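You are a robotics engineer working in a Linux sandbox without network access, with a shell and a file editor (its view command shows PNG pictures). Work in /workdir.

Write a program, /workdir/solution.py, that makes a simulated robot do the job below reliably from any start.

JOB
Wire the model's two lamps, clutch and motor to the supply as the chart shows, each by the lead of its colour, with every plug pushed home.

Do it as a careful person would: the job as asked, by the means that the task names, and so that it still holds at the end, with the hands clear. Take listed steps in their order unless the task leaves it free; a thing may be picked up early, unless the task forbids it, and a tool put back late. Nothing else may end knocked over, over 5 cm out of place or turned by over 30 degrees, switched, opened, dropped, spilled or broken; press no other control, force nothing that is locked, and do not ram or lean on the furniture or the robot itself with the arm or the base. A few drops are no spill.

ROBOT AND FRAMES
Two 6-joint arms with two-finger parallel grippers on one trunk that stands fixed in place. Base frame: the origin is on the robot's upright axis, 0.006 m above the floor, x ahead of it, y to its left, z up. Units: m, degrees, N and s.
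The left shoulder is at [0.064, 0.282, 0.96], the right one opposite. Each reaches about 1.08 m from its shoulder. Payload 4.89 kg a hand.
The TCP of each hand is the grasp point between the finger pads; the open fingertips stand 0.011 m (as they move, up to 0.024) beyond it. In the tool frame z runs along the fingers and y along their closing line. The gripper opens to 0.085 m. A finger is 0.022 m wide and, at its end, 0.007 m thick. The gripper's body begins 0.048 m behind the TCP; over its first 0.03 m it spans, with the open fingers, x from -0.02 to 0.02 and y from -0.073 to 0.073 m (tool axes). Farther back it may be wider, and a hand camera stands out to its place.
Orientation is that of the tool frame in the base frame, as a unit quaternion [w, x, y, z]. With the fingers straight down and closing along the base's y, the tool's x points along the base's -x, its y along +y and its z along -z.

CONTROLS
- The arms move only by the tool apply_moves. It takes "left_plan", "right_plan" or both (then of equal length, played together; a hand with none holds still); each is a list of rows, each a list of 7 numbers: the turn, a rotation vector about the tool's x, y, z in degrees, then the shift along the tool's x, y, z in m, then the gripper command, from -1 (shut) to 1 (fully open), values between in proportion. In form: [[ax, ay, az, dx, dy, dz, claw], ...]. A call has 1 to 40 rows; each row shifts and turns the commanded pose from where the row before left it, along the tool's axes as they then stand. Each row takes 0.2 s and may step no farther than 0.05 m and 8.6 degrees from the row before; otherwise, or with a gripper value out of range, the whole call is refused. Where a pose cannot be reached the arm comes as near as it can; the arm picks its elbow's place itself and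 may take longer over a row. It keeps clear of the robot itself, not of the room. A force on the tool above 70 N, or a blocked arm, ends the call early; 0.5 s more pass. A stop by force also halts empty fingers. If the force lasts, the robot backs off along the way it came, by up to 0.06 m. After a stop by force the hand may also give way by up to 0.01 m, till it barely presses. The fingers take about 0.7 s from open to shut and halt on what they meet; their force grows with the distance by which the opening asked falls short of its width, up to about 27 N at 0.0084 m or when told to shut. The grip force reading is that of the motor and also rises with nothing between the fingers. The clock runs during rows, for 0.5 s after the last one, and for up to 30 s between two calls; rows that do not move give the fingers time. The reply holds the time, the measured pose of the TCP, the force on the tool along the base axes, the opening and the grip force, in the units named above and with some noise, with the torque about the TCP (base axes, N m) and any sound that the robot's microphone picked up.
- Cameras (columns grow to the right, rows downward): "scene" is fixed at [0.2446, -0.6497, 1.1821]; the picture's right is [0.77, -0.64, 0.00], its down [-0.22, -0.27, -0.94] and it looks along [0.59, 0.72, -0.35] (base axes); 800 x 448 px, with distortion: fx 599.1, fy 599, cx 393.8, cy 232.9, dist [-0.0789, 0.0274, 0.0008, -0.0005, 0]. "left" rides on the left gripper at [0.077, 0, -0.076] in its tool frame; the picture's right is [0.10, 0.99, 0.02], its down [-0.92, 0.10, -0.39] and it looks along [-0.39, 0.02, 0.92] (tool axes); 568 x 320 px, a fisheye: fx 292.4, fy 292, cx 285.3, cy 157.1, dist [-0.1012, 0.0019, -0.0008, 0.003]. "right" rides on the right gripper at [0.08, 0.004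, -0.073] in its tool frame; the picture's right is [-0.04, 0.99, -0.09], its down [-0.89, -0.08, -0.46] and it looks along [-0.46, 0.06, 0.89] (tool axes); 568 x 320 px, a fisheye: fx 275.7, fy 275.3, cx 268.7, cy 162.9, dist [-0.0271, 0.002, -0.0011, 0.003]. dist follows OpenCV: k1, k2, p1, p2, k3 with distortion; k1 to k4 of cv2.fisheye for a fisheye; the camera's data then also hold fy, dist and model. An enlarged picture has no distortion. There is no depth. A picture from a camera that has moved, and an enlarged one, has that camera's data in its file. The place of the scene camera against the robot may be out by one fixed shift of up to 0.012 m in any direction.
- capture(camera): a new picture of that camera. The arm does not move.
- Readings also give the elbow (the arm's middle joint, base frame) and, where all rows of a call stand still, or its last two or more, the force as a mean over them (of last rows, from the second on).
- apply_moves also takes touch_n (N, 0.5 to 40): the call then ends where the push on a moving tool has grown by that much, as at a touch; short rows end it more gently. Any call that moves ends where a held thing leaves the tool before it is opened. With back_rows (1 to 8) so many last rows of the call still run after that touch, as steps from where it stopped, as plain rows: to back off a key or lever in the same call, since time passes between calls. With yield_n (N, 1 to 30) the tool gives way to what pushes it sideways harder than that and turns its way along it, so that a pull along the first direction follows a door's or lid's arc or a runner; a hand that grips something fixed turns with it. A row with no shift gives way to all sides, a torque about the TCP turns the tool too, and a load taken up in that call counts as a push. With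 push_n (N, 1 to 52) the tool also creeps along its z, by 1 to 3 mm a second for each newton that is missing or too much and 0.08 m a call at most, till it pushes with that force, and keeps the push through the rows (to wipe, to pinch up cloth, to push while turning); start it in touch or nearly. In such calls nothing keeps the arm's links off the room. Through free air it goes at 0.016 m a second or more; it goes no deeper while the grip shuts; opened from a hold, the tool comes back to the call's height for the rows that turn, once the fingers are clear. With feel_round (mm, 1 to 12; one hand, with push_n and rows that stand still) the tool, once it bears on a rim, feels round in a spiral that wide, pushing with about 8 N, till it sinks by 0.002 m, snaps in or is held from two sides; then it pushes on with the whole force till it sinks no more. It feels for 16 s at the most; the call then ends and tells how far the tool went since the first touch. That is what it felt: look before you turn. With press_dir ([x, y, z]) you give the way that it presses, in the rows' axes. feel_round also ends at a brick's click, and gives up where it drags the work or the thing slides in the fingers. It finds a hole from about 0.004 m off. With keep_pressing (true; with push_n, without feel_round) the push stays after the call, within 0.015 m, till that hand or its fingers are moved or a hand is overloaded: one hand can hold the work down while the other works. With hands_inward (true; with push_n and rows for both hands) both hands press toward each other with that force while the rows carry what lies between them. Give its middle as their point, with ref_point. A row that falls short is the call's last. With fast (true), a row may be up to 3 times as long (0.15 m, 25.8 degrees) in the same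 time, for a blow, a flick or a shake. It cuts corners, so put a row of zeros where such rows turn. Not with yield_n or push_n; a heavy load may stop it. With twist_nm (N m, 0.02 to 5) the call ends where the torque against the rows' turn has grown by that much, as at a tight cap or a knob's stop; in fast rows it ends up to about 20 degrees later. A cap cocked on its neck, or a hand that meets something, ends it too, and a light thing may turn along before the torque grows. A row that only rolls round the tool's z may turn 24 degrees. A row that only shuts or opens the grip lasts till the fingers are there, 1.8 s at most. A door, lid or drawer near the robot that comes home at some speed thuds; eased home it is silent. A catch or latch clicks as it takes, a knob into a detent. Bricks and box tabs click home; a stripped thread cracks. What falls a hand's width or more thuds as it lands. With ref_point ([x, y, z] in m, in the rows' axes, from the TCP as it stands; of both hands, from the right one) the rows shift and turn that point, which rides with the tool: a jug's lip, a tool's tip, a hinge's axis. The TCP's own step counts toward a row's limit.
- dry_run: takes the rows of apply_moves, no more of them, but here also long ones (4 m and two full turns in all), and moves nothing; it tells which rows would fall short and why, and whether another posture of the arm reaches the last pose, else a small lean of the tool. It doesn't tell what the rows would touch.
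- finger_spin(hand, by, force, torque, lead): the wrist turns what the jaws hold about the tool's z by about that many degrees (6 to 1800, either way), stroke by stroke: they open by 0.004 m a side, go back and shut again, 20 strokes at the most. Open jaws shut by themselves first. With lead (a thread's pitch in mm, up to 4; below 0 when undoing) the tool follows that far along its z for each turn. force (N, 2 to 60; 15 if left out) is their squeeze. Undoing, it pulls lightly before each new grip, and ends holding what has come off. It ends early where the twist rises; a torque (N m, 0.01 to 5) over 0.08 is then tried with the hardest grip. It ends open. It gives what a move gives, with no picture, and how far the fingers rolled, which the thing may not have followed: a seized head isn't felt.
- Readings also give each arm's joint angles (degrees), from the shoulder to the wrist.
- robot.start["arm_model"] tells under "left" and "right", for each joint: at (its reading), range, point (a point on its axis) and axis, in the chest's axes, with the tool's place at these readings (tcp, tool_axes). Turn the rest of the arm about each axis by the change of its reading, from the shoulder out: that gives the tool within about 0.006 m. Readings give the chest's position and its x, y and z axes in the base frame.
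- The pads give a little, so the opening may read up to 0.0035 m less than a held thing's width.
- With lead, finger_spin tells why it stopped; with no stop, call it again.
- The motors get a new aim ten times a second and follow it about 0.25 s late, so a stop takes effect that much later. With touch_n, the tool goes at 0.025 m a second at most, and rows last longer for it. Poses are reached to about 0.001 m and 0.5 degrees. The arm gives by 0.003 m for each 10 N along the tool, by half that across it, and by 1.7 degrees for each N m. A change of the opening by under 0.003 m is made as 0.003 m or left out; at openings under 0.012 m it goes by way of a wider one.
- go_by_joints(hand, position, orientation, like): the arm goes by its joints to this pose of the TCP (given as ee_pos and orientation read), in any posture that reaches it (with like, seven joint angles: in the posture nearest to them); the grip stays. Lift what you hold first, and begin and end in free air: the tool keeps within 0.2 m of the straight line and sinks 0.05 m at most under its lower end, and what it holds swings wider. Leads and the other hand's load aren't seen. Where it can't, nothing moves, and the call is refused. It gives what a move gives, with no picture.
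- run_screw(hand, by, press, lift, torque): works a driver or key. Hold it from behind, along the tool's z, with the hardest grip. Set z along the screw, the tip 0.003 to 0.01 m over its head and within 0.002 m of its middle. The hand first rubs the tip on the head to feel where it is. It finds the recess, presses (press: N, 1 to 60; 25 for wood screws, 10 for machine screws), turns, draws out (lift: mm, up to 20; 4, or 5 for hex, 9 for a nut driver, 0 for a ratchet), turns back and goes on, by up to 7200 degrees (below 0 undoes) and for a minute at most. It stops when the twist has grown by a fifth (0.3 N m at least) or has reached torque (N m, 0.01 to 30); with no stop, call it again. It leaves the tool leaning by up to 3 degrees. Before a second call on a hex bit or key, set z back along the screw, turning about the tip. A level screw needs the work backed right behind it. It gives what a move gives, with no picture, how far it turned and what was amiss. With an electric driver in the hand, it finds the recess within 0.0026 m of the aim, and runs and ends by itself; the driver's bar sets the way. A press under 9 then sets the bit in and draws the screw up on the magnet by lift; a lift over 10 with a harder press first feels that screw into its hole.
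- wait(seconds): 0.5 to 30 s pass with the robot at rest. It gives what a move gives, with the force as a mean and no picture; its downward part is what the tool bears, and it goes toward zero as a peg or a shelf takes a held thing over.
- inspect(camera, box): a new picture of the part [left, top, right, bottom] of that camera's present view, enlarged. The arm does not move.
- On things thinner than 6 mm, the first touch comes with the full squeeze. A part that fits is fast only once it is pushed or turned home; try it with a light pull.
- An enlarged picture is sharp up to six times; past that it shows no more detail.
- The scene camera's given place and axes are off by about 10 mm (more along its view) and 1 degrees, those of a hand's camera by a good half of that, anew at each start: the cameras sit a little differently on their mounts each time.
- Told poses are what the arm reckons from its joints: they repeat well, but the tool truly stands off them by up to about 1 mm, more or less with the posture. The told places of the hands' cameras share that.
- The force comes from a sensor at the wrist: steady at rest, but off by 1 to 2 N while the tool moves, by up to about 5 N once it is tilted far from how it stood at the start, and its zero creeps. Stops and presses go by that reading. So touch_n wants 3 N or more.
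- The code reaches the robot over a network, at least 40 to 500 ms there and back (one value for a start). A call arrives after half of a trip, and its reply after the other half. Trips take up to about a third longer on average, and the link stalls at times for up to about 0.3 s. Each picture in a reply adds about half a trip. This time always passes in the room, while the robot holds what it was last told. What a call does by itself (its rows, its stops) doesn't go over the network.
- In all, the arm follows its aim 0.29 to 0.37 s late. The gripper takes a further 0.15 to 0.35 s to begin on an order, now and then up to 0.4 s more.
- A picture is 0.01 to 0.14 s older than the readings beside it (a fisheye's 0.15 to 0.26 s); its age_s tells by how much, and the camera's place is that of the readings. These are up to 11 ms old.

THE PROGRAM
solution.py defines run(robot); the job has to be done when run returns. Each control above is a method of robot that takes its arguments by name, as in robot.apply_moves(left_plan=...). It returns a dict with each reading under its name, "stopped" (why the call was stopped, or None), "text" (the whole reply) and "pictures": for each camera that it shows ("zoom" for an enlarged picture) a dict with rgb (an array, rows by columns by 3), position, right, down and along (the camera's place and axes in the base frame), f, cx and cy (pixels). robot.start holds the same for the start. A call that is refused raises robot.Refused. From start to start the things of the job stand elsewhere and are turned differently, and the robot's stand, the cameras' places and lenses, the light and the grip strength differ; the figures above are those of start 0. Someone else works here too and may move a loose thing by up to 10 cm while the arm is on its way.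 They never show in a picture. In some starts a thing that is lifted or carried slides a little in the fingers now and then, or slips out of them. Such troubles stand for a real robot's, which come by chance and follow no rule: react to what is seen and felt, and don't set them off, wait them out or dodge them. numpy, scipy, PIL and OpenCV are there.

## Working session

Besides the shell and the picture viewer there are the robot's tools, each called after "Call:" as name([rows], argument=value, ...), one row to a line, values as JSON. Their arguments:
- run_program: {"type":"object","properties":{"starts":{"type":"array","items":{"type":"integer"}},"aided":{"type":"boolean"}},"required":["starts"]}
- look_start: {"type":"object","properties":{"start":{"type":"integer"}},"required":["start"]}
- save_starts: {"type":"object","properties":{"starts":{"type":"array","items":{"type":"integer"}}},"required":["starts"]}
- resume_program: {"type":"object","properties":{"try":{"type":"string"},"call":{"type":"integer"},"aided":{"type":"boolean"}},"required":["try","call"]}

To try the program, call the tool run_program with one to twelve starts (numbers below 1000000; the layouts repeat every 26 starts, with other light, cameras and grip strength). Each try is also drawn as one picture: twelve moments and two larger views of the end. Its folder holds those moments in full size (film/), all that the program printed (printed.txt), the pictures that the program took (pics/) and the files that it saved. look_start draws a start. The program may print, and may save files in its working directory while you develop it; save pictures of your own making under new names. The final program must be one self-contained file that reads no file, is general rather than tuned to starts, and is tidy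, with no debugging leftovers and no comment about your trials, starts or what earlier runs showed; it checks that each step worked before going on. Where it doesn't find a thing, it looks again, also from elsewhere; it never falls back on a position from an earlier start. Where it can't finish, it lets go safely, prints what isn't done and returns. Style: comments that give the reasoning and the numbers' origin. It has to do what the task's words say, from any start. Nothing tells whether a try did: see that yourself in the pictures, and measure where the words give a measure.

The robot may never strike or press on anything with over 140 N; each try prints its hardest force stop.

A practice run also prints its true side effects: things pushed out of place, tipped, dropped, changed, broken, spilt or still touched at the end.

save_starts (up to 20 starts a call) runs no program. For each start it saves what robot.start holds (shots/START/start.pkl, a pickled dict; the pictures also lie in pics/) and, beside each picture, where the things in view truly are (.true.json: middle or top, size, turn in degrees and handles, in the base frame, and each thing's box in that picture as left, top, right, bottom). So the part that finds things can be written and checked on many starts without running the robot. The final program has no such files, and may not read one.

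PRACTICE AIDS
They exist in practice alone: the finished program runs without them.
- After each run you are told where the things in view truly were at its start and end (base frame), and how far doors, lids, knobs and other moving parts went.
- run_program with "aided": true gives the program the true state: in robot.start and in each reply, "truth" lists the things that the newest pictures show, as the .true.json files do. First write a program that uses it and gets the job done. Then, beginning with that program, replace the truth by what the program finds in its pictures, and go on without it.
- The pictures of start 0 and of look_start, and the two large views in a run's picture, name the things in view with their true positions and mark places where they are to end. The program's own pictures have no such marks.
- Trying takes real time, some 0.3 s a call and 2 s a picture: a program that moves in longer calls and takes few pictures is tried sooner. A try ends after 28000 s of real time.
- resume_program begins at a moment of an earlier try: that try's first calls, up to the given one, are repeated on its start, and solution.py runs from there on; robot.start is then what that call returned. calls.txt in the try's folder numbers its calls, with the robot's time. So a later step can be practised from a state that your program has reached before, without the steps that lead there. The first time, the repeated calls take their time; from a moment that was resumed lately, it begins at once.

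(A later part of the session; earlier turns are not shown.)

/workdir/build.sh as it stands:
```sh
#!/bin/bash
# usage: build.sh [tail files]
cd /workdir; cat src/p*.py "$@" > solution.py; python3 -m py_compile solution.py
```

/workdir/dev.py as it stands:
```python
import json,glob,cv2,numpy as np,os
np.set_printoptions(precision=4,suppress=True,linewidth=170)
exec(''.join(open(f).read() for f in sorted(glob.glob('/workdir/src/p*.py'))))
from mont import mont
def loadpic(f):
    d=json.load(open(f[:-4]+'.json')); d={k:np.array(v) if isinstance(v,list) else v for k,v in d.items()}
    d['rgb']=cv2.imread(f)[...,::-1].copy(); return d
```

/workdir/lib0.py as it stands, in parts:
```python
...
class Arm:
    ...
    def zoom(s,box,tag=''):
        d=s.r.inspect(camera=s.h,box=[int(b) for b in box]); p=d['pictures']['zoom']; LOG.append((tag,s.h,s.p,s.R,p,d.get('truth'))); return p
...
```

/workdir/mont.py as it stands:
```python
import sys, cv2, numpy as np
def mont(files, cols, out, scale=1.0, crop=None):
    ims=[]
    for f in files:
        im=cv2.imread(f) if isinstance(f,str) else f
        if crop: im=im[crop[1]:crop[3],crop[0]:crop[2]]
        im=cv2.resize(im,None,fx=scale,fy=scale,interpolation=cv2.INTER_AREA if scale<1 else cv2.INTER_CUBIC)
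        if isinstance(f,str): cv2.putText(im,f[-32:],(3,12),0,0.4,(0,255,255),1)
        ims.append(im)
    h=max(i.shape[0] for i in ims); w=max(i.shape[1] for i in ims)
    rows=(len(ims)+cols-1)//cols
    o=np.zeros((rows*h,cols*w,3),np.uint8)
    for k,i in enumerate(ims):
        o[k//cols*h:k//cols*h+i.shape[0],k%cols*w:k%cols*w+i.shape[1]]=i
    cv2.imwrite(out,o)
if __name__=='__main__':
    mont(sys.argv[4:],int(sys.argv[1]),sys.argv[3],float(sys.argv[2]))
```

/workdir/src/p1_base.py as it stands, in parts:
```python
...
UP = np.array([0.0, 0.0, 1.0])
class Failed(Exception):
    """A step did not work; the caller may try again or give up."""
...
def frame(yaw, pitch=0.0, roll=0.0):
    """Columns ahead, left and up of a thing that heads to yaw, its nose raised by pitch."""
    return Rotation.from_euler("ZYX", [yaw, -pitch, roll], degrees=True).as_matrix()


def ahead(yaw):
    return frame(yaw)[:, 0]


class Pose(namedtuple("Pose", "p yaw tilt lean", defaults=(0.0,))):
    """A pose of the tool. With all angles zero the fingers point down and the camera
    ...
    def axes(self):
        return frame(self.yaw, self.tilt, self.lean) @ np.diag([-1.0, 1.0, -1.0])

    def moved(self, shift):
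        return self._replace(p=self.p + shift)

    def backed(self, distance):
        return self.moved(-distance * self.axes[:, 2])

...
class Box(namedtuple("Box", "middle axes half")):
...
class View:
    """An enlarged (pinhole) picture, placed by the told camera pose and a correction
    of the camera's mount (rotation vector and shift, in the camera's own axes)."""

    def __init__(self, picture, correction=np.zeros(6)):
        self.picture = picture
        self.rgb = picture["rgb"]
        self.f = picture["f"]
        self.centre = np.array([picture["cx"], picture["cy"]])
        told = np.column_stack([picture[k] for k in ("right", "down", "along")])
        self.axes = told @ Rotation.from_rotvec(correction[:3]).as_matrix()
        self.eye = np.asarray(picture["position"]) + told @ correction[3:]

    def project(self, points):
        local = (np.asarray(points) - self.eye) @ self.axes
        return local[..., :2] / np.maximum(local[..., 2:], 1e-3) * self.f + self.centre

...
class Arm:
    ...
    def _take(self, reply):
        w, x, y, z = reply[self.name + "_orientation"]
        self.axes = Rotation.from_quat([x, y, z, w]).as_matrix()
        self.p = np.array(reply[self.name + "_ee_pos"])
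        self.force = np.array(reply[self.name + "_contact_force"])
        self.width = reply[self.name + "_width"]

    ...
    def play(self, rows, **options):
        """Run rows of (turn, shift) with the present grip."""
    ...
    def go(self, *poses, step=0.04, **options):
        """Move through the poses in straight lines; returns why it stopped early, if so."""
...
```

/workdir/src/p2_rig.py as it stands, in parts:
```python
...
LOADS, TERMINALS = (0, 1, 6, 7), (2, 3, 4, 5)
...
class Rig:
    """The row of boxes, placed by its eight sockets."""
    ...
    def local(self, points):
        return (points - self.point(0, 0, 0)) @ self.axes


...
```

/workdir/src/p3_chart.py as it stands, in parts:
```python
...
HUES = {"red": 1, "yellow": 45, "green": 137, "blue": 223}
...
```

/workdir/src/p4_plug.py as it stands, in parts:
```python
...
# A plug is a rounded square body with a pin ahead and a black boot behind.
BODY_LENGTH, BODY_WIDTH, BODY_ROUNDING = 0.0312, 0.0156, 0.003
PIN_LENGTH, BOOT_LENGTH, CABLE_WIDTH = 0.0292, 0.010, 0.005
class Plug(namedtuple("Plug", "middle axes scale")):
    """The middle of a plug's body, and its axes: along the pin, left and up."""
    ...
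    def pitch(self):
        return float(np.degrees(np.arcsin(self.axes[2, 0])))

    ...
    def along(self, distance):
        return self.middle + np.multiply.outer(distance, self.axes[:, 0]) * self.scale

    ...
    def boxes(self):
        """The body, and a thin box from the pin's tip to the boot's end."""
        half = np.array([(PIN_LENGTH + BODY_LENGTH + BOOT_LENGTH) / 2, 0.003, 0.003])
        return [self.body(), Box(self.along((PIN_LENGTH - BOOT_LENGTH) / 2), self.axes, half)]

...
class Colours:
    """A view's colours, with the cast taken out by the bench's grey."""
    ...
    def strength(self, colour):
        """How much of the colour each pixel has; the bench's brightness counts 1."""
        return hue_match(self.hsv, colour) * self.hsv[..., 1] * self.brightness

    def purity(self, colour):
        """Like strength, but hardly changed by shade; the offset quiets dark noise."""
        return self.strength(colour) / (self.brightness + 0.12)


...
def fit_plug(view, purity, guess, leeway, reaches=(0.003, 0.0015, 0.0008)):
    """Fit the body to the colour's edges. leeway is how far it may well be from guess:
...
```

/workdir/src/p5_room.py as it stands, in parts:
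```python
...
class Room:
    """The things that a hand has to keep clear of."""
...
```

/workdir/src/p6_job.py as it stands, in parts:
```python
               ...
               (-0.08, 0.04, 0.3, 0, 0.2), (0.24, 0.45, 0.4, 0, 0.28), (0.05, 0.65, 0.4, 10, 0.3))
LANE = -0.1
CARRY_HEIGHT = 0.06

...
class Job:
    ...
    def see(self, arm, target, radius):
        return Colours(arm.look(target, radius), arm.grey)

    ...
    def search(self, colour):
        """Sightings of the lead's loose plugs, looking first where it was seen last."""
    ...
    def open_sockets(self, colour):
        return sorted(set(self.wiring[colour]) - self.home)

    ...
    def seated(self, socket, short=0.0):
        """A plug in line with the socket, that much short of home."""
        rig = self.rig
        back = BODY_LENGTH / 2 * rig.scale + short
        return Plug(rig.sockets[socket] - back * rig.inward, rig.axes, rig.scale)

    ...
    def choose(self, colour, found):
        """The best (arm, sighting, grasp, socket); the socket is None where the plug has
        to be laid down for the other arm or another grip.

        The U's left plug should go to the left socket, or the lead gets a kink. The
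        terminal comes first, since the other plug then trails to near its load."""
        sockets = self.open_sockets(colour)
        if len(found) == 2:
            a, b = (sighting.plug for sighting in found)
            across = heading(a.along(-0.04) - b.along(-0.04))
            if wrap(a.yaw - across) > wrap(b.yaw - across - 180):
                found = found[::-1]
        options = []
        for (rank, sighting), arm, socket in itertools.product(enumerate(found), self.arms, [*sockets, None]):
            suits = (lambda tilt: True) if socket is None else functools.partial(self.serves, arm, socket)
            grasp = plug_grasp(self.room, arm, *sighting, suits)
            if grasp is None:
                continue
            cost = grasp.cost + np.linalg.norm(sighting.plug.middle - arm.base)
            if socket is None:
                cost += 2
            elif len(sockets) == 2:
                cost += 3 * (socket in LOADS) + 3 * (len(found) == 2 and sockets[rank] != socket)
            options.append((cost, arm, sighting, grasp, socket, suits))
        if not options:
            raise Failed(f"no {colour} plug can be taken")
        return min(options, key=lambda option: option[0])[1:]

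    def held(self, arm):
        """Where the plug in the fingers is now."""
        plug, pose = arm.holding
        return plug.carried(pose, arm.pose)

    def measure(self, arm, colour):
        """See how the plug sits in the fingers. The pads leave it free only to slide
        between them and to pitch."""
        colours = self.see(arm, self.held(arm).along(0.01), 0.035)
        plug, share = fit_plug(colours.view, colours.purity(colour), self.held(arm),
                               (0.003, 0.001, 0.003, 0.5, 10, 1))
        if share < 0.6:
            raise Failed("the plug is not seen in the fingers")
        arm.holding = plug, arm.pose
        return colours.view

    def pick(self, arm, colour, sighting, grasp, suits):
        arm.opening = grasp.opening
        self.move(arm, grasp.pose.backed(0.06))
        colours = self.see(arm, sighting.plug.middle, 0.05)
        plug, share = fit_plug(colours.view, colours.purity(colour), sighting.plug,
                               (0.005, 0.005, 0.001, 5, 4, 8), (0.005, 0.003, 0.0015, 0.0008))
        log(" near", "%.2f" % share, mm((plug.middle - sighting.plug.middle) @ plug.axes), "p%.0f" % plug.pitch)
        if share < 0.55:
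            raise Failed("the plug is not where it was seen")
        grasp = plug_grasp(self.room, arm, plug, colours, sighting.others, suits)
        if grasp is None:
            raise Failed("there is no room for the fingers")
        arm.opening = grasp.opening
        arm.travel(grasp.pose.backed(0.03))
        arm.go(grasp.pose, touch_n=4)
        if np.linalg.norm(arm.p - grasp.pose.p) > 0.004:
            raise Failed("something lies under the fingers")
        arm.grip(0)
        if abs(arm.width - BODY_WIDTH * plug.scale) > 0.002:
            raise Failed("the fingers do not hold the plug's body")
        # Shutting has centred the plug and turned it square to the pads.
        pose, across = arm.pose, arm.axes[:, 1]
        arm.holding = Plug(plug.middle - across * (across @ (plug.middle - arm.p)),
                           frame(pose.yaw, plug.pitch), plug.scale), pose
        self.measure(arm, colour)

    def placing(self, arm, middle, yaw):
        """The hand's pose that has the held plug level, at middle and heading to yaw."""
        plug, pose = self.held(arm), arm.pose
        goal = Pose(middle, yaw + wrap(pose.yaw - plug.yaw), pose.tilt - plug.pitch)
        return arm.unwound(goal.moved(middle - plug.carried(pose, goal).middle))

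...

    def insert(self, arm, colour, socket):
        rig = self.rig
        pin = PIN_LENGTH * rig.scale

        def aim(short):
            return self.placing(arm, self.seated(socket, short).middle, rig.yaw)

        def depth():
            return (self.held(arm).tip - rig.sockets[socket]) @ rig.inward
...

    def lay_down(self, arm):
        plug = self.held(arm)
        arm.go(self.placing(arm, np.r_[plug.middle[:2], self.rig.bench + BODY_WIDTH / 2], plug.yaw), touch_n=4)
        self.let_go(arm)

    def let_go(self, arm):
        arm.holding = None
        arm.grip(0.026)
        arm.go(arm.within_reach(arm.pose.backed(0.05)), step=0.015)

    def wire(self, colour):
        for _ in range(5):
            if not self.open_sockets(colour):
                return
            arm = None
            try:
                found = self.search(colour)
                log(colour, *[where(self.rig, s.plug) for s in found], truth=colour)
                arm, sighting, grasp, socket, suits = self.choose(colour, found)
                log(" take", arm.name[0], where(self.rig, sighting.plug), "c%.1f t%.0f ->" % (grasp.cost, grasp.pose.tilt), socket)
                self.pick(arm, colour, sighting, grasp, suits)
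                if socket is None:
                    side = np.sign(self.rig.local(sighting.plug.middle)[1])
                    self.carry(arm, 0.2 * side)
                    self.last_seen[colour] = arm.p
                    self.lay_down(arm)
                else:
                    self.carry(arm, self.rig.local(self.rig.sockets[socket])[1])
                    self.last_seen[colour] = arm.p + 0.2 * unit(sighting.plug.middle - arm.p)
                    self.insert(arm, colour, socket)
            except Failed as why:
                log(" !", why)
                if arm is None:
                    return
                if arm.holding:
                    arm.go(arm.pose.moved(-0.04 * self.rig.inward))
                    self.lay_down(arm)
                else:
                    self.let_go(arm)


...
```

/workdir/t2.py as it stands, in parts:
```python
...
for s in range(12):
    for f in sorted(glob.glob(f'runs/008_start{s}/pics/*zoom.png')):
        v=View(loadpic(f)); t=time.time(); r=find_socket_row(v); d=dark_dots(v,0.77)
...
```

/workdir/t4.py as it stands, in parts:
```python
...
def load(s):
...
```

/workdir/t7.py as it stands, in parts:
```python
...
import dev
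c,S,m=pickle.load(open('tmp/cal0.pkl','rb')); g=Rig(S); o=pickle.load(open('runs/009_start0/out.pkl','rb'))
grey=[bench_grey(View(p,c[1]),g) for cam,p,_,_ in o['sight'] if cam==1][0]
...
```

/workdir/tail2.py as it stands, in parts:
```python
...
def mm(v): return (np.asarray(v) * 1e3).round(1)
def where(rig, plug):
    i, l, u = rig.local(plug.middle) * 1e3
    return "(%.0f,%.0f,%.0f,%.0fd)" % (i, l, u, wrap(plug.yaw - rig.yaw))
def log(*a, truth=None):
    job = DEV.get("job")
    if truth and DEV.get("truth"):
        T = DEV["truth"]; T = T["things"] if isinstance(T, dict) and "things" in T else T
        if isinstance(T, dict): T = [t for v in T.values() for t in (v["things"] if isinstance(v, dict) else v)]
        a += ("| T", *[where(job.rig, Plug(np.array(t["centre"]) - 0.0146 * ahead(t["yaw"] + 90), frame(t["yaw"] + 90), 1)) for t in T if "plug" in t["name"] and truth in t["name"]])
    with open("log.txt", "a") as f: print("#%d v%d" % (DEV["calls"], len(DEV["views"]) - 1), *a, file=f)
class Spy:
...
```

```bash
cd /workdir && cat runs/010_start0/log.txt; ls runs/010_start0/pics | head -3; ls runs/010_start0/pics | wc -l; ls runs/010_start0/film
```

```text
#28 v-1 cal 12 0.18 s 1.011
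#41 v2 yellow (41,366,8,31d) (32,322,8,43d) | T (41,366,8,29d) (32,321,8,42d)
#41 v2  take l (32,322,8,43d) c1.0 t0 -> None
#43 v3  near 1.00 [-1.7  0.3  2.1] p-1
#53 v5 yellow (-93,201,8,-17d) (-51,350,8,18d) | T (-51,349,8,18d) (-93,201,8,-17d)
#53 v5  take l (-93,201,8,-17d) c0.1 t20 -> 4
#55 v6  near 1.00 [-0.9  0.   0.3] p2
#64 v9  aim [ 0.5 -0.3 -0.3] False
#65 v9  rim [-1.5 -1.1 -0.2] [ 1.1 -0.3  0.8]
#66 v9  felt [ 9.  -2.7  0.2]
#67 v9  push 22 -17.1 
#68 v9  push 30 -12.7 
#69 v9  push 38 0.8 
#70 v9  push 40 3.6 
#70 v9  ! the plug does not snap home
#76 v10 yellow (-113,206,8,67d) (-44,-23,8,-14d) | T (-114,205,8,66d) (-44,-25,8,-14d)
#76 v10  take l (-44,-23,8,-14d) c0.1 t20 -> 4
#78 v11  near 1.00 [-0.7 -0.7  0.2] p2
#87 v14  aim [-1.   0.8 -0.7] False
#88 v14  rim [-1.4 -0.1  0.2] [ 1.2 -1.   1.1]
#89 v14  felt [15.3 -2.2  0.2]
#90 v14  push 22 -12.1 
#91 v14  push 30 -4.8 
#92 v14  push 38 -1.5 heard: snap
#98 v16 yellow (-114,201,8,66d) | T (-114,199,8,66d) (-15,-23,29,0d)
#98 v16  take l (-114,201,8,66d) c0.1 t20 -> 1
#100 v17  near 1.00 [-1.9 -0.5  0.3] p2
#109 v20  aim [-0.1 -0.2 -0.8] False
#111 v20  push 22 -15.6 
#112 v20  push 30 -12.1 
#113 v20  push 38 3.3 
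#114 v20  push 40 3.4 
#114 v20  ! the plug does not snap home
#120 v21 yellow (-44,127,8,27d) | T (-44,126,8,27d) (-15,-23,29,0d)
#120 v21  take l (-44,127,8,27d) c0.5 t14 -> 1
#122 v22  near 1.00 [-1.2 -0.5  0.1] p2
#131 v25  aim [-0.6  0.5  0. ] False
#132 v25  rim [-1.6 -0.6 -0.7] [ 2.  -0.1  0.5]
#133 v25  felt [ 9.8 -3.   0.2]
#134 v25  push 22 -15.5 
#135 v25  push 30 -11.7 
#136 v25  push 38 3.6 
#137 v25  push 40 4.0 
#137 v25  ! the plug does not snap home
#144 v26 blue (206,-360,8,-7d) (212,-272,8,-17d) | T (212,-272,8,-18d) (205,-361,8,-8d)
#144 v26  take r (206,-360,8,-7d) c0.1 t20 -> None
#146 v27  near 1.00 [-0.2 -0.2  0. ] p-0
#156 v29 blue (-96,-212,8,-9d) (-23,-255,8,-73d) | T (-23,-256,8,-74d) (-96,-212,9,-9d)
#156 v29  take r (-96,-212,8,-9d) c0.1 t20 -> None
#158 v30  near 1.00 [0.5 0.3 0.3] p1
#168 v32 blue (-99,-204,8,-3d) (-27,-251,8,-72d) | T (-27,-251,8,-73d) (-100,-204,9,-3d)
#168 v32  take r (-99,-204,8,-3d) c0.1 t20 -> 2
#170 v33  near 1.00 [-3.1  0.4  3. ] p-3
#179 v36  aim [-0.3 -0.1 -0.3] [0.  0.2 0.1]
#181 v36  push 22 -14.2 
#182 v36  push 30 -9.4 
#183 v36  push 38 3.3 
#184 v36  push 40 6.6 heard: snap
#188 v37 blue (-103,-95,8,-97d) | T (-104,-97,8,-97d) (-15,68,30,0d)
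#188 v37  take r (-103,-95,8,-97d) c0.1 t20 -> 6
#190 v38  near 1.00 [ 1.6 -0.1 -1. ] p1
#199 v41  aim [-1.1 -0.9 -0. ] [-0.  -0.2  0.5]
#201 v41  push 22 -11.4 
#202 v41  push 30 3.1 heard: snap
#207 v42 red (55,435,8,-27d) (44,504,8,-37d) | T (44,502,8,-37d) (54,435,8,-28d)
#207 v42  take l (55,435,8,-27d) c0.1 t20 -> 3
#209 v43  near 1.00 [-0.8 -0.4 -0.1] p2
#218 v46  aim [0.7 0.1 0.4] False
#219 v46  rim [-0.9 -0.5  0.3] [ 0.7 -0.4  1.9]
#220 v46  felt [15.8 -2.1  0.3]
#221 v46  push 22 -8.9 
#222 v46  push 30 -1.7 heard: snap
#226 v47 red (-128,256,8,62d) | T (-129,256,8,62d) (-15,22,29,0d)
#226 v47  take l (-128,256,8,62d) c0.1 t20 -> 0
#228 v48  near 1.00 [-1.3 -0.  -0.3] p2
#237 v51  aim [-0.7  0.  -1.1] False
#238 v51  rim [-0.1  0.3 -1.1] [1.4 1.1 0.7]
#239 v51  felt [21.8 -1.4 -0.3]
#240 v51  push 22 -0.4 heard: snap
#245 v52 green (13,-428,8,-69d) (43,-397,8,-67d) | T (43,-398,8,-68d) (12,-429,8,-69d)
#245 v52  take r (43,-397,8,-67d) c0.3 t14 -> 5
#247 v53  near 1.00 [ 0.8 -1.  -0.9] p1
#256 v56  aim [ 1.  -0.1  0.3] [-0.  -0.   0.3]
#258 v56  push 22 2.1 heard: snap
#262 v57 green (-108,-294,8,-77d) | T (-15,-69,30,-1d) (-108,-295,8,-77d)
#262 v57  take r (-108,-294,8,-77d) c0.1 t20 -> 7
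#264 v58  near 1.00 [ 1.6 -0.4 -1.9] p2
#277 v63  aim [-1.1 -2.5 -0.4] False
#279 v63  push 22 2.3 heard: snap
#282 v63 HOME 7
000_left.json
000_left.png
000_right.json
164
00_0s.png
01_29s.png
02_55s.png
03_82s.png
04_127s.png
05_159s.png
06_199s.png
07_248s.png
08_323s.png
09_404s.png
10_511s.png
11_662s.png
```

```bash
cd /workdir && cat > rv.py <<'EOF'
from dev import *
import pickle,re,sys
class Run:
    def __init__(s,name):
        s.d=glob.glob(f'/workdir/runs/{name}')[0]; s.o=pickle.load(open(s.d+'/out.pkl','rb')); s.rig=Rig(s.o['sockets']); s.room=Room(s.rig); s.room.boxes=[Box(*b) for b in s.o['boxes']][:6]
        s.zooms=sorted(glob.glob(s.d+'/pics/*zoom.png'),key=lambda f:int(os.path.basename(f).split('_')[0])); s.pos=np.array([json.load(open(f[:-4]+'.json'))['position']+[json.load(open(f[:-4]+'.json'))['f']*1e-4] for f in s.zooms])
        s.rep={int(b.split()[0]):b for b in ('\n'+open(s.d+'/replies.txt').read()).split('\n#')[1:]}
        s.insp=[k for k,b in s.rep.items() if b.split()[1]=='inspect']
    def view(s,i):
        v=s.o['views'][i]; f=s.zooms[s.insp.index(v['call'])]
        return View(dict(v['picture'],rgb=cv2.imread(f)[...,::-1].copy()),v['correction'])
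    def colours(s,i): return Colours(s.view(i),s.o['views'][i]['grey'])
    def img(s,i,mark=True):
        v=s.view(i); im=v.rgb[...,::-1].copy(); h=s.o['views'][i]['held']
        if mark:
            for u in v.project(s.rig.sockets): cv2.drawMarker(im,tuple(np.clip(u,-999,999).round().astype(int)),(255,0,255),0,7)
            if h: cv2.drawMarker(im,tuple(v.project(Plug(*h).tip).round().astype(int)),(255,255,0),0,7)
        im=np.ascontiguousarray(im[::-1,::-1]); cv2.putText(im,'%s v%d'%(s.d.split('start')[-1],i),(5,30),0,1,(255,255,255),2); return im
    def calls(s,a,b,arm):
        for k in range(a,b+1):
            t=s.rep[k]
            if arm+'_ee_pos' not in t: continue
            g=lambda n:np.array(eval(re.search(arm+'_'+n+r': (\[.*?\]|[-\d.]+)',t).group(1)))
            w,x,y,z=g('orientation'); e=Rotation.from_matrix(s.rig.axes.T@Rotation.from_quat([x,y,z,w]).as_matrix()@np.diag([-1,1,-1])).as_euler('ZYX',degrees=True)
            print(k,(s.rig.local(g('ee_pos'))*1e3).round(1),e.round(1),'F',(g('contact_force')@s.rig.axes).round(1),'w',g('width'),t.split('\n')[0].split('{')[1][:70],*re.findall('heard.*',t))
EOF
python3 - <<'EOF'
from rv import *
r=Run('010_start0'); r.calls(63,70,'left'); r.calls(108,114,'left'); r.calls(178,184,'right'); r.calls(255,258,'right')
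mont([r.img(i) for i in (9,20,36)],3,'tmp/m1.png',0.7)
EOF
```

```text
64 [-60.  -23.   46.6] [  2.9 -23.5  -0.1] F [1.2 0.8 0.7] w 0.016 'touch_n': 7} None 
65 [-53.6 -23.4  46.4] [  2.9 -23.4  -0.2] F [ 1.1 -0.3  0.8] w 0.016 'touch_n': 4} stopped in row 1 (left hand): the force on the tool chan
66 [-42.8 -24.8  47.4] [  3.2 -22.7  -1. ] F [ 1.3  0.9 -0.3] w 0.016 'feel_round': 4, 'push_n': 10, 'press_dir': [np.float64(-0.91639567823
67 [-39.2 -24.4  47.9] [  3.  -22.1  -0.6] F [ 9.6 -0.1  0.9] w 0.016 'touch_n': 22} stopped in row 1 (left hand): the force on the tool cha
68 [-34.8 -23.8  47.6] [  2.5 -22.1  -0.5] F [10.7  0.7 -0.4] w 0.016 'touch_n': 30} stopped in row 1 (left hand): the force on the tool cha
69 [-20.9 -23.7  46.4] [  2.7 -21.   -0.4] F [-28.1   7.4   3.8] w 0.016 'touch_n': 38} None 
70 [-17.7 -23.9  46.7] [  2.1 -19.9  -0.4] F [-57.8  12.    7.7] w 0.016 'touch_n': 40} None 
109 [-59.4 137.8  46.7] [  2.1 -24.7   0.3] F [1.8 1.  1.9] w 0.016 'touch_n': 7} None 
110 [-44.3 136.5  47. ] [  2.1 -24.6  -0.4] F [12.5 -0.2 -1. ] w 0.016 'touch_n': 4} stopped in row 2 (left hand): the force on the tool chan
111 [-38.2 136.7  48.1] [  2.  -24.4  -0.3] F [13.4  0.1  0.5] w 0.016 'touch_n': 22} stopped in row 1 (left hand): the force on the tool cha
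112 [-34.4 136.9  48.1] [  1.8 -23.5   0. ] F [2.7 0.5 3.5] w 0.016 'touch_n': 30} stopped in row 1 (left hand): the force on the tool cha
113 [-18.9 137.3  46.6] [  1.6 -23.2  -0.1] F [-28.7   4.    4.5] w 0.016 'touch_n': 38} None 
114 [-18.4 137.3  47. ] [  1.3 -22.   -0. ] F [-59.4   8.1   9.9] w 0.016 'touch_n': 40} None 
179 [-65.3  67.7  53.5] [  0.3 -14.7  -0.2] F [ 0.4 -0.8  1.3] w 0.016 'touch_n': 7} None 
180 [-51.2  67.9  53. ] [ -0.2 -15.1   0.2] F [ 0.  -0.5  1.1] w 0.016 'touch_n': 4} stopped in row 2 (right hand): the force on the tool cha
181 [-41.7  67.9  53.1] [  0.2 -14.5   0. ] F [ 2.2  0.3 -0.6] w 0.0157 'touch_n': 22} stopped in row 1 (right hand): the force on the tool ch
182 [-37.1  68.   52.5] [ -0.1 -14.9   0.1] F [12.1  3.8 -4.5] w 0.016 'touch_n': 30} stopped in row 1 (right hand): the force on the tool ch
183 [-24.   68.5  52. ] [  0.1 -14.2   0. ] F [-14.4  -3.5   0.5] w 0.016 'touch_n': 38} None 
184 [-20.2  68.3  51.9] [  0.1 -13.   -0.2] F [-33.9  -7.7   1.4] w 0.016 'touch_n': 40} None  heard: snap
256 [-62.1 -68.5  49. ] [  0.2 -19.3  -0. ] F [ 0.2 -0.6  1. ] w 0.0157 'touch_n': 7} None 
257 [-43.5 -67.7  49.1] [ -0.3 -19.6   0.3] F [-1.5 -0.7  0.1] w 0.0157 'touch_n': 4} None 
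258 [-22.8 -68.   48.7] [ -0.3 -18.9   0. ] F [-19.4  -4.2   1.6] w 0.0157 'touch_n': 22} None  heard: snap
```

View /workdir/tmp/m1.png

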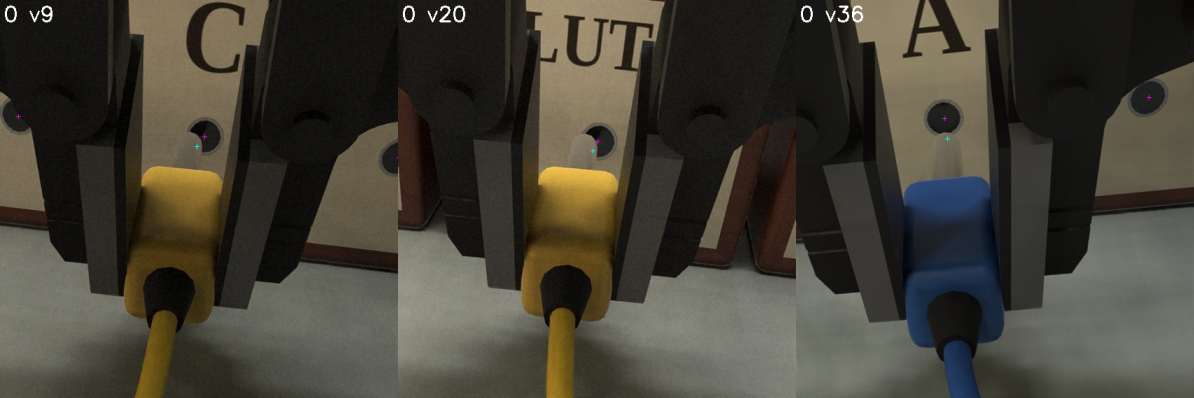

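```bash
cd /workdir && sed -i "s/,'w',g('width'),t.split/,'M',(g('moment')@s.rig.axes).round(2),'w',g('width'),t.split/; s/\[1\]\[:70\]/[1][:26]/" rv.py && python3 - <<'EOF'
from rv import *
r=Run('010_start0'); r.calls(109,113,'left'); r.calls(179,184,'right'); r.calls(199,202,'right'); r.calls(256,258,'right')
print(r.rep[181].split('\n')[0]); print(r.rep[66].split('\n')[0][-400:]); print(r.rep[66].split('\n')[1][:400])
ims=[]
for i in (9,20,46,36,41,63):
    v=r.view(i); u=567-v.project(Plug(*r.o['views'][i]['held']).tip).astype(int); ims.append(cv2.convertScaleAbs(r.img(i,False)[u[1]-50:u[1]+60,u[0]-45:u[0]+45],alpha=1.7))
mont(ims,6,'tmp/m1.png',2.2)
EOF
```

```text
109 [-59.4 137.8  46.7] [  2.1 -24.7   0.3] F [1.8 1.  1.9] M [-0.12  0.39 -0.07] w 0.016 'touch_n': 7} None 
110 [-44.3 136.5  47. ] [  2.1 -24.6  -0.4] F [12.5 -0.2 -1. ] M [-0.11  0.48 -0.12] w 0.016 'touch_n': 4} stopped in r
111 [-38.2 136.7  48.1] [  2.  -24.4  -0.3] F [13.4  0.1  0.5] M [-0.08  0.36 -0.12] w 0.016 'touch_n': 22} stopped in 
112 [-34.4 136.9  48.1] [  1.8 -23.5   0. ] F [2.7 0.5 3.5] M [-0.03  0.67 -0.07] w 0.016 'touch_n': 30} stopped in 
113 [-18.9 137.3  46.6] [  1.6 -23.2  -0.1] F [-28.7   4.    4.5] M [-0.09  0.67 -0.4 ] w 0.016 'touch_n': 38} None 
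179 [-65.3  67.7  53.5] [  0.3 -14.7  -0.2] F [ 0.4 -0.8  1.3] M [0.08 0.09 0.06] w 0.016 'touch_n': 7} None 
180 [-51.2  67.9  53. ] [ -0.2 -15.1   0.2] F [ 0.  -0.5  1.1] M [0.11 0.01 0.05] w 0.016 'touch_n': 4} stopped in r
181 [-41.7  67.9  53.1] [  0.2 -14.5   0. ] F [ 2.2  0.3 -0.6] M [0.09 0.06 0.07] w 0.0157 'touch_n': 22} stopped in 
182 [-37.1  68.   52.5] [ -0.1 -14.9   0.1] F [12.1  3.8 -4.5] M [ 0.16 -0.18  0.15] w 0.016 'touch_n': 30} stopped in 
183 [-24.   68.5  52. ] [  0.1 -14.2   0. ] F [-14.4  -3.5   0.5] M [-0.04  0.23 -0.05] w 0.016 'touch_n': 38} None 
184 [-20.2  68.3  51.9] [  0.1 -13.   -0.2] F [-33.9  -7.7   1.4] M [-0.06  0.61 -0.13] w 0.016 'touch_n': 40} None  heard: snap
199 [ -62.8 -138.    51. ] [ -0.1 -18.5  -0.3] F [ 0.6 -0.4  1. ] M [0.05 0.1  0.03] w 0.016 'touch_n': 7} None 
200 [ -44.3 -137.7   50.4] [  0.2 -18.2  -0.2] F [ 0.6 -0.9  0.9] M [0.11 0.06 0.01] w 0.016 'touch_n': 4} stopped in r
201 [ -36.6 -138.1   49.1] [  0.2 -18.1  -0. ] F [ 3.7 -0.4 -2. ] M [0.06 0.15 0.02] w 0.016 'touch_n': 22} stopped in 
202 [ -21.9 -137.9   49.2] [  0.2 -17.5  -0.3] F [-15.3  -4.1   1.3] M [ 0.01  0.26 -0.08] w 0.016 'touch_n': 30} None  heard: snap
256 [-62.1 -68.5  49. ] [  0.2 -19.3  -0. ] F [ 0.2 -0.6  1. ] M [0.06 0.03 0.06] w 0.0157 'touch_n': 7} None 
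257 [-43.5 -67.7  49.1] [ -0.3 -19.6   0.3] F [-1.5 -0.7  0.1] M [ 0.   -0.03  0.02] w 0.0157 'touch_n': 4} None 
258 [-22.8 -68.   48.7] [ -0.3 -18.9   0. ] F [-19.4  -4.2   1.6] M [-0.    0.2   0.01] w 0.0157 'touch_n': 22} None  heard: snap
181 apply_moves {'touch_n': 22} stopped in row 1 (right hand): the force on the tool changed by as much as was asked; the commanded pose now lies on the row's line, as far along as the tool got 
66 apply_moves {'feel_round': 4, 'push_n': 10, 'press_dir': [np.float64(-0.9163956782313325), np.float64(-0.04916452274456329), np.float64(0.39724276031443934)]} stopped in row 2 (left hand): it sank and bears again, or is held from two sides; the commanded pose is now the measured one 
time_s: 137.7
```

View /workdir/tmp/m1.png

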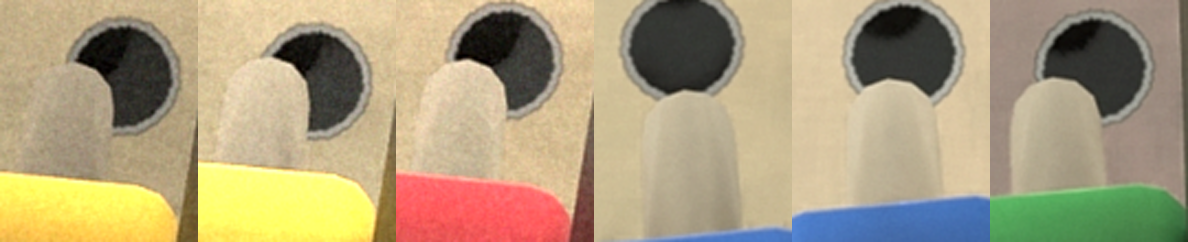

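```bash
cd /workdir && cat >> rv.py <<'EOF'
def true_plug(r,i,near):
    T=r.o['views'][i]['truth']; T=T['things'] if isinstance(T,dict) and 'things' in T else T
    T=[t for t in T if 'plug' in t['name']]
    t=min(T,key=lambda t:np.linalg.norm(np.array(t['centre'])-0.0146*ahead(t['yaw']+90)-near))
    return t['name'].split()[0],Plug(np.array(t['centre'])-PIN_LENGTH/2*r.rig.scale*ahead(t['yaw']+90),frame(t['yaw']+90),r.rig.scale),t
EOF
cat > t9.py <<'EOF'
from rv import *
r=Run('010_start0')
def chroma(C,colour):
    d=cv2.cvtColor(np.float32([[[HUES[colour],1,1]]]),cv2.COLOR_HSV2RGB)[0,0]; e=d-d.mean(); return cv2.cvtColor(C.hsv,cv2.COLOR_HSV2RGB)@(e/(e@d))
for i in (3,6,7,9,27,33,34,36,38,41,43,44,46,53,58,59,63):
    v=r.o['views'][i]; P=Pose(*v['pose']); C=r.colours(i)
    col,p,t=true_plug(r,i,P.backed(-0.02 if v['held'] else -0.08).p)
    out=[]
    for im in (C.purity(col),chroma(C,col)):
        q,sh=fit_plug(C.view,im,p,(0.005,0.005,0.005,1,8,4))
        out+=['|',((q.along(PIN_LENGTH/2)-t['centre'])@p.axes*1e3).round(1),'p%.1f y%.1f %.2f'%(q.pitch,q.yaw-p.yaw,sh)]
    print(i,col[0],'H' if v['held'] else 'b',*out)
print(t)
EOF
python3 t9.py
```

```text
3 y b | [-2.   0.5  1.5] p-3.5 y0.0 1.00 | [-0.6  0.4 -0.2] p0.6 y-0.1 1.00
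6 y b | [-1.   0.1  0.4] p1.7 y0.3 1.00 | [ 0.4  0.1 -1. ] p1.2 y0.3 1.00
7 y H | [-4.1 -1.1  1.2] p-2.5 y-2.2 0.80 | [-0.4 -0.  -0.4] p0.1 y0.0 0.73
9 y H | [-3.7 -0.7  1.4] p-0.0 y-2.5 0.82 | [-0.2  0.7 -0. ] p2.7 y0.7 0.66
27 b b | [ 0.3  1.1 -0.5] p-0.3 y0.4 1.00 | [ 0.9  1.  -1. ] p0.1 y0.1 1.00
33 b b | [-2.8 -0.2  1.2] p-3.6 y-0.4 1.00 | [-2.7 -0.2  1. ] p-3.9 y-0.3 1.00
34 b H | [ 2.2  0.3 -1.6] p1.3 y-0.6 0.85 | [ 1.9  0.4 -1.5] p1.0 y-0.2 0.66
36 b H | [ 3.2  0.1 -2.1] p0.8 y-0.5 1.00 | [ 2.2  0.1 -1.6] p-0.2 y-0.3 0.68
38 b b | [ 0.7 -0.  -1.5] p1.6 y-0.1 1.00 | [ 0.3 -0.  -1.4] p0.5 y-0.2 1.00
41 b H | [ 2.1  0.5 -1.6] p1.4 y-0.2 0.88 | [ 1.1  0.6 -1.2] p0.6 y0.3 0.73
43 r b | [-0.   0.4 -0.2] p2.0 y0.1 1.00 | [ 0.7  0.4 -1. ] p1.2 y0.2 1.00
44 r H | [-3.8 -0.7  0.9] p-2.2 y-1.4 0.87 | [ 0.2  0.1 -0.7] p1.0 y0.2 0.65
46 r H | [-2.5 -0.5  0.8] p0.0 y-3.0 0.84 | [-0.5  0.7 -0.1] p1.6 y-0.3 0.67
53 g b | [ 0.5 -0.6 -1.5] p1.7 y0.3 1.00 | [ 0.8 -0.6 -1.9] p1.0 y0.2 1.00
58 g b | [ 1.2 -0.1 -2.2] p2.6 y-0.3 1.00 | [ 1.1 -0.1 -2.3] p1.4 y-0.3 1.00
59 g H | [-0.8 -1.5 -0.8] p-0.4 y-2.2 0.87 | [ 0.6 -0.6 -1.3] p0.7 y-0.4 0.65
63 g H | [ 2.2  0.1 -1.2] p1.5 y0.1 0.95 | [ 1.6  0.  -0.9] p1.2 y0.0 0.66
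{'name': 'green plug', 'centre': [0.809, -0.157, 0.764], 'size': [0.016, 0.016, 0.061], 'yaw': -89.0, 'tilt': 90, 'foot_top_z': [0.756, 0.772]}
```

```bash
cd /workdir && python3 - <<'EOF'
from rv import *
r=Run('010_start0')
f=cv2.imread(r.d+'/film.png'); print(f.shape)
mont([r.img(i) for i in (2,16,26,29,37,57)],3,'tmp/m1.png',0.7)
EOF
```

```text
(1000, 1280, 3)
```

View /workdir/tmp/m1.png

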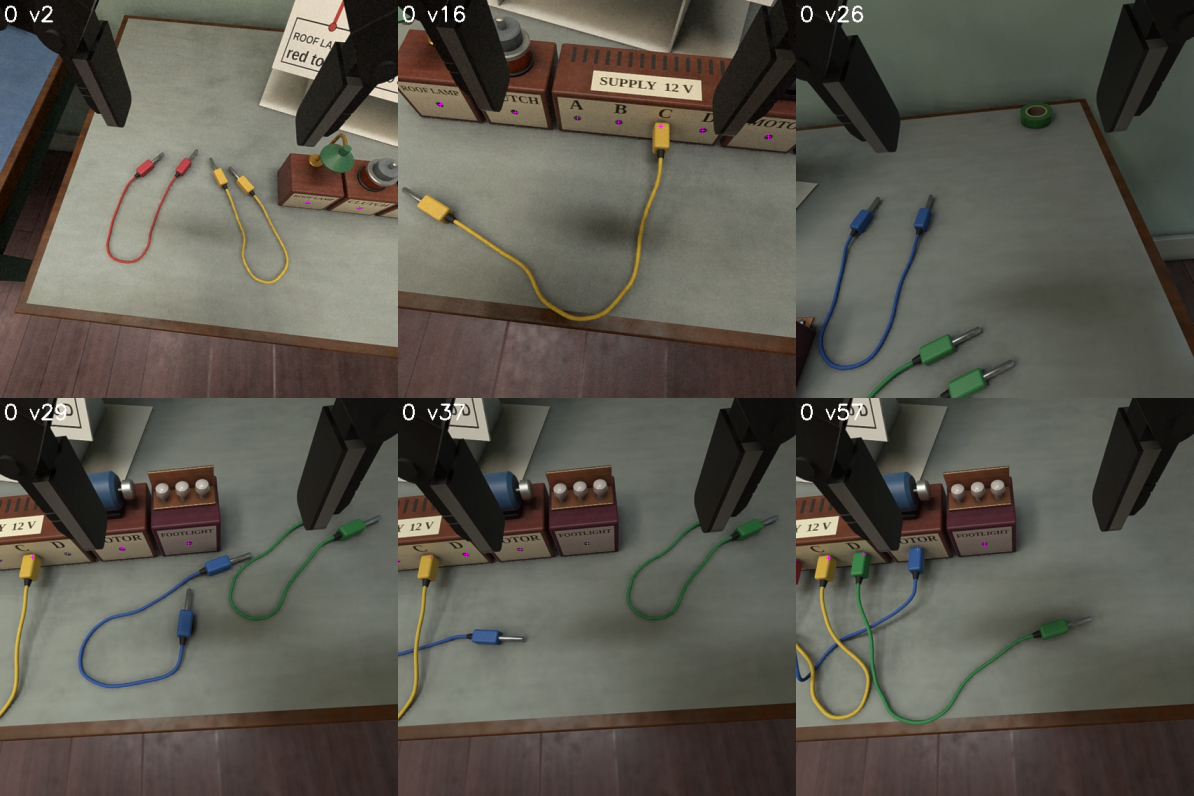

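```bash
cd /workdir && cat > t9.py <<'EOF'
from rv import *
r=Run('010_start0')
def chroma(C,colour):
    d=cv2.cvtColor(np.float32([[[HUES[colour],1,1]]]),cv2.COLOR_HSV2RGB)[0,0]; e=d-d.mean(); return cv2.cvtColor(C.hsv,cv2.COLOR_HSV2RGB)@(e/(e@d))
res={}
for i,v in enumerate(r.o['views']):
    if v['picture']['f']<700: continue
    P=Pose(*v['pose']); C=r.colours(i)
    col,p,t=true_plug(r,i,P.backed(-0.02 if v['held'] else -0.08).p)
    for k,im in enumerate((C.strength(col),chroma(C,col))):
        q,sh=fit_plug(C.view,im,p._replace(axes=frame(P.yaw)) if v['held'] else p,(0.005,0.0005,0.005,0.3,8,0.3) if v['held'] else (0.005,0.005,0.005,1,8,4))
        res.setdefault((col,bool(v['held']),k),[]).append([*((q.along(PIN_LENGTH/2)-t['centre'])@p.axes*1e3),q.pitch,abs(t['tilt']-90),sh])
for k in sorted(res): print(k,len(res[k]),np.mean(res[k],0).round(1),np.std(res[k],0).round(1))
EOF
python3 t9.py
```

```text
('blue', False, 0) 4 [-0.9  0.2 -0.1 -1.9  0.   1. ] [1.6 0.5 1.2 2.3 0.  0. ]
('blue', False, 1) 4 [-1.   0.2 -0.  -1.9  0.   1. ] [1.6 0.5 1.1 2.3 0.  0. ]
('blue', True, 0) 8 [ 1.5  0.1 -1.4  0.5  1.4  0.7] [0.5 0.4 0.3 1.  1.1 0. ]
('blue', True, 1) 8 [ 1.4  0.  -1.3  0.4  1.4  0.7] [0.5 0.4 0.3 0.9 1.1 0. ]
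('green', False, 0) 2 [ 0.7 -0.4 -1.8  1.7  0.   1. ] [0.2 0.3 0.2 0.5 0.  0. ]
('green', False, 1) 2 [ 1.  -0.4 -2.1  1.2  0.   1. ] [0.2 0.3 0.2 0.2 0.  0. ]
('green', True, 0) 8 [ 1.   0.1 -1.   0.6  0.6  0.6] [0.6 0.3 0.2 0.8 0.7 0. ]
('green', True, 1) 8 [ 1.2  0.1 -1.   0.7  0.6  0.6] [0.5 0.3 0.2 0.7 0.7 0. ]
('red', False, 0) 2 [ 0.1  0.2 -0.6  1.1  0.   1. ] [0.1 0.2 0.  0.1 0.  0. ]
('red', False, 1) 2 [ 0.6  0.2 -1.   1.2  0.   1. ] [0.1 0.2 0.1 0.  0.  0. ]
('red', True, 0) 6 [ 0.3  0.2 -0.4  1.8  0.8  0.7] [0.7 0.4 0.4 0.6 0.7 0. ]
('red', True, 1) 6 [ 0.5  0.2 -0.5  1.7  0.8  0.6] [0.6 0.4 0.3 0.5 0.7 0. ]
('yellow', False, 0) 5 [-0.1  0.6 -0.7  0.8  0.   1. ] [0.4 0.3 0.3 0.2 0.  0. ]
('yellow', False, 1) 5 [ 0.2  0.6 -0.8  1.   0.   1. ] [0.4 0.3 0.4 0.2 0.  0. ]
('yellow', True, 0) 13 [-0.2  0.2 -0.3  1.4  1.5  0.7] [0.7 0.4 0.4 1.9 1.2 0. ]
('yellow', True, 1) 13 [ 0.2  0.3 -0.4  1.8  1.5  0.7] [0.7 0.4 0.3 1.7 1.2 0. ]
```

```bash
cd /workdir && sed -i 's/= 0.0312, 0.0156, 0.003/= 0.0312, 0.0155, 0.003/' src/p4_plug.py && python3 - <<'EOF'
p='/workdir/src/p6_job.py'; s=open(p).read()
def sub(a,b,new):
    global s
    i=s.index(a); j=s.index(b,i); s=s[:i]+new+s[j:]
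s=s.replace("                cost += 2\n","                cost += 4\n").replace("cost += 3 * (socket in LOADS) + 3 * (len","cost += 1.2 * (socket in LOADS) + 0.8 * (len")
sub("    def measure(self","    def pick(",'''    def take_note(self, arm, plug):
        """Keep the plug as held: the pads centre it and turn it square to them."""
        pose, across = arm.pose, arm.axes[:, 1]
        arm.holding = Plug(plug.middle - across * (across @ (plug.middle - arm.p)),
                           frame(pose.yaw, plug.pitch), plug.scale), pose

    def measure(self, arm, colour):
        """See how the plug sits in the fingers, where it may slide and pitch."""
        before = self.held(arm)
        colours = self.see(arm, before.along(0.005), 0.035)
        plug, share = fit_plug(colours.view, colours.strength(colour), before,
                               (0.003, 0.0005, 0.003, 0.3, 8, 0.3))
        log("  held", "%.2f" % share, mm((plug.middle - before.middle) @ before.axes), "dp%.1f" % (plug.pitch - before.pitch), quiet=share > 0.5 and np.linalg.norm(plug.tip - before.tip) < 0.003)
        if share < 0.4:
            raise Failed("the plug is not seen in the fingers")
        self.take_note(arm, plug)

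''')
s=s.replace('''colours.purity(colour), sighting.plug,
                               (0.005, 0.005, 0.001, 5, 4, 8)''','''colours.strength(colour), sighting.plug,
                               (0.005, 0.005, 0.0005, 5, 3, 8)''')
sub("        # Shutting has centred","        self.measure(arm, colour)","        self.take_note(arm, plug)\n")
s=s.replace('''"p%.0f" % plug.pitch)''','''"p%.0f" % plug.pitch, quiet=share > 0.8 and abs(plug.pitch) < 4)''')
sub("    def insert(self","    def lay_down",'''    def short_of_home(self, arm, socket):
        return (self.seated(socket).middle - self.held(arm).middle) @ self.rig.inward

    def insert(self, arm, colour, socket):
        """Line the pin up 8 mm before the socket and slide it half way in."""
        rig = self.rig
        pin = PIN_LENGTH * rig.scale

        def aim(short):
            return self.placing(arm, self.seated(socket, short).middle, rig.yaw)

        self.measure(arm, colour)
        arm.go(aim(pin + 0.012).moved(0.03 * UP), aim(pin + 0.008), touch_n=7)
        for _ in range(3):
            self.measure(arm, colour)
            miss = self.seated(socket, pin + 0.008).tip - self.held(arm).tip
            if np.linalg.norm(miss) < 0.002:
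                break
            arm.go(aim(pin + 0.008), touch_n=7)
        arm.go(aim(pin + 0.004), touch_n=7)
        arm.unloaded = arm.force
        arm.go(aim(pin / 2), touch_n=6)
        if self.short_of_home(arm, socket) > pin - 0.005:
            log(" rim", mm((self.held(arm).tip - rig.sockets[socket]) @ rig.axes), (arm.force - arm.unloaded) @ rig.axes)
            arm.play([np.zeros(6)] * 2, feel_round=4, push_n=10, press_dir=(rig.inward @ arm.axes).tolist())
            log(" felt", mm((self.held(arm).tip - rig.sockets[socket]) @ rig.axes))
            if self.short_of_home(arm, socket) > pin - 0.005:
                raise Failed("the pin does not find the socket")

    def push_home(self, arm, socket):
        """Push until the plug snaps, giving way to what presses on it from the side."""
        inward, trace = self.rig.inward, []
        for _ in range(10):
            load = arm.force - arm.unloaded
            push = -load @ inward
            trace.append("%.0f/%.0f" % (self.short_of_home(arm, socket) * 1e3, push))
            if "snap" in arm.heard or push > 45:
                break
            step = max(self.short_of_home(arm, socket), 0) * (push < 8) + 0.003
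            arm.go(arm.pose.moved(step * inward + (load + push * inward) * GIVE / 3), touch_n=40)
        snapped = "snap" in arm.heard
        log(" push", *trace, snapped, (load @ self.rig.axes)[1:])
        # The arm is sprung by the push, and would jump at the panel when the fingers open.
        for _ in range(3):
            push = (arm.unloaded - arm.force) @ inward
            if push < 5:
                break
            arm.go(arm.pose.moved(-0.8 * GIVE * (push - 1) * inward))
        return snapped

''')
s=s.replace('''                    self.insert(arm, colour, socket)
''','''                    self.insert(arm, colour, socket)
                    if not self.push_home(arm, socket):
                        raise Failed("the plug does not snap home")
                    self.home.add(socket)
                    self.let_go(arm)
                    self.room.boxes += self.seated(socket).boxes()
''')
s=s.replace("LANE = -0.1\n","LANE = -0.085\nGIVE = 0.0003\n")
open(p,'w').write(s)
p='/workdir/tail2.py'; s=open(p).read()
s=s.replace("def log(*a, truth=None):","def log(*a, truth=None, quiet=False):").replace('''with open("log.txt", "a")''','''with open("quiet.txt" if quiet else "log.txt", "a")''')
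s=s.replace('''if "plug" in t["name"] and truth in t["name"]])''','''if "plug" in t["name"] and truth in t["name"] and abs(t["centre"][2] - job.rig.middle[2]) > 0.003])''')
open(p,'w').write(s)
p='/workdir/src/p6_job.py'; s=open(p).read()
s=s.replace("truth=colour)","truth=len(found) != len(self.open_sockets(colour)) and colour)").replace('''arm.name[0], where(self.rig, sighting.plug), "c''','''arm.name[0], [f is sighting for f in found].index(True), "c''')
open(p,'w').write(s)
EOF
cat > lg.sh <<'EOF'
#!/bin/bash
# compact logs: one line per attempt
for d in "$@"; do for f in /workdir/runs/$d/log.txt; do echo "== $(basename $(dirname $f))"; sed -E 's/^#[0-9]+ v[-0-9]+  +(take|push|rim|felt)/~\1/; s/ True / /; s/ +/ /g' $f | tr '\n' '\r' | sed 's/\r~/ | /g' | tr '\r' '\n'; done; done
EOF
chmod +x lg.sh; ./build.sh tail2.py
```

```text
(no output)
```

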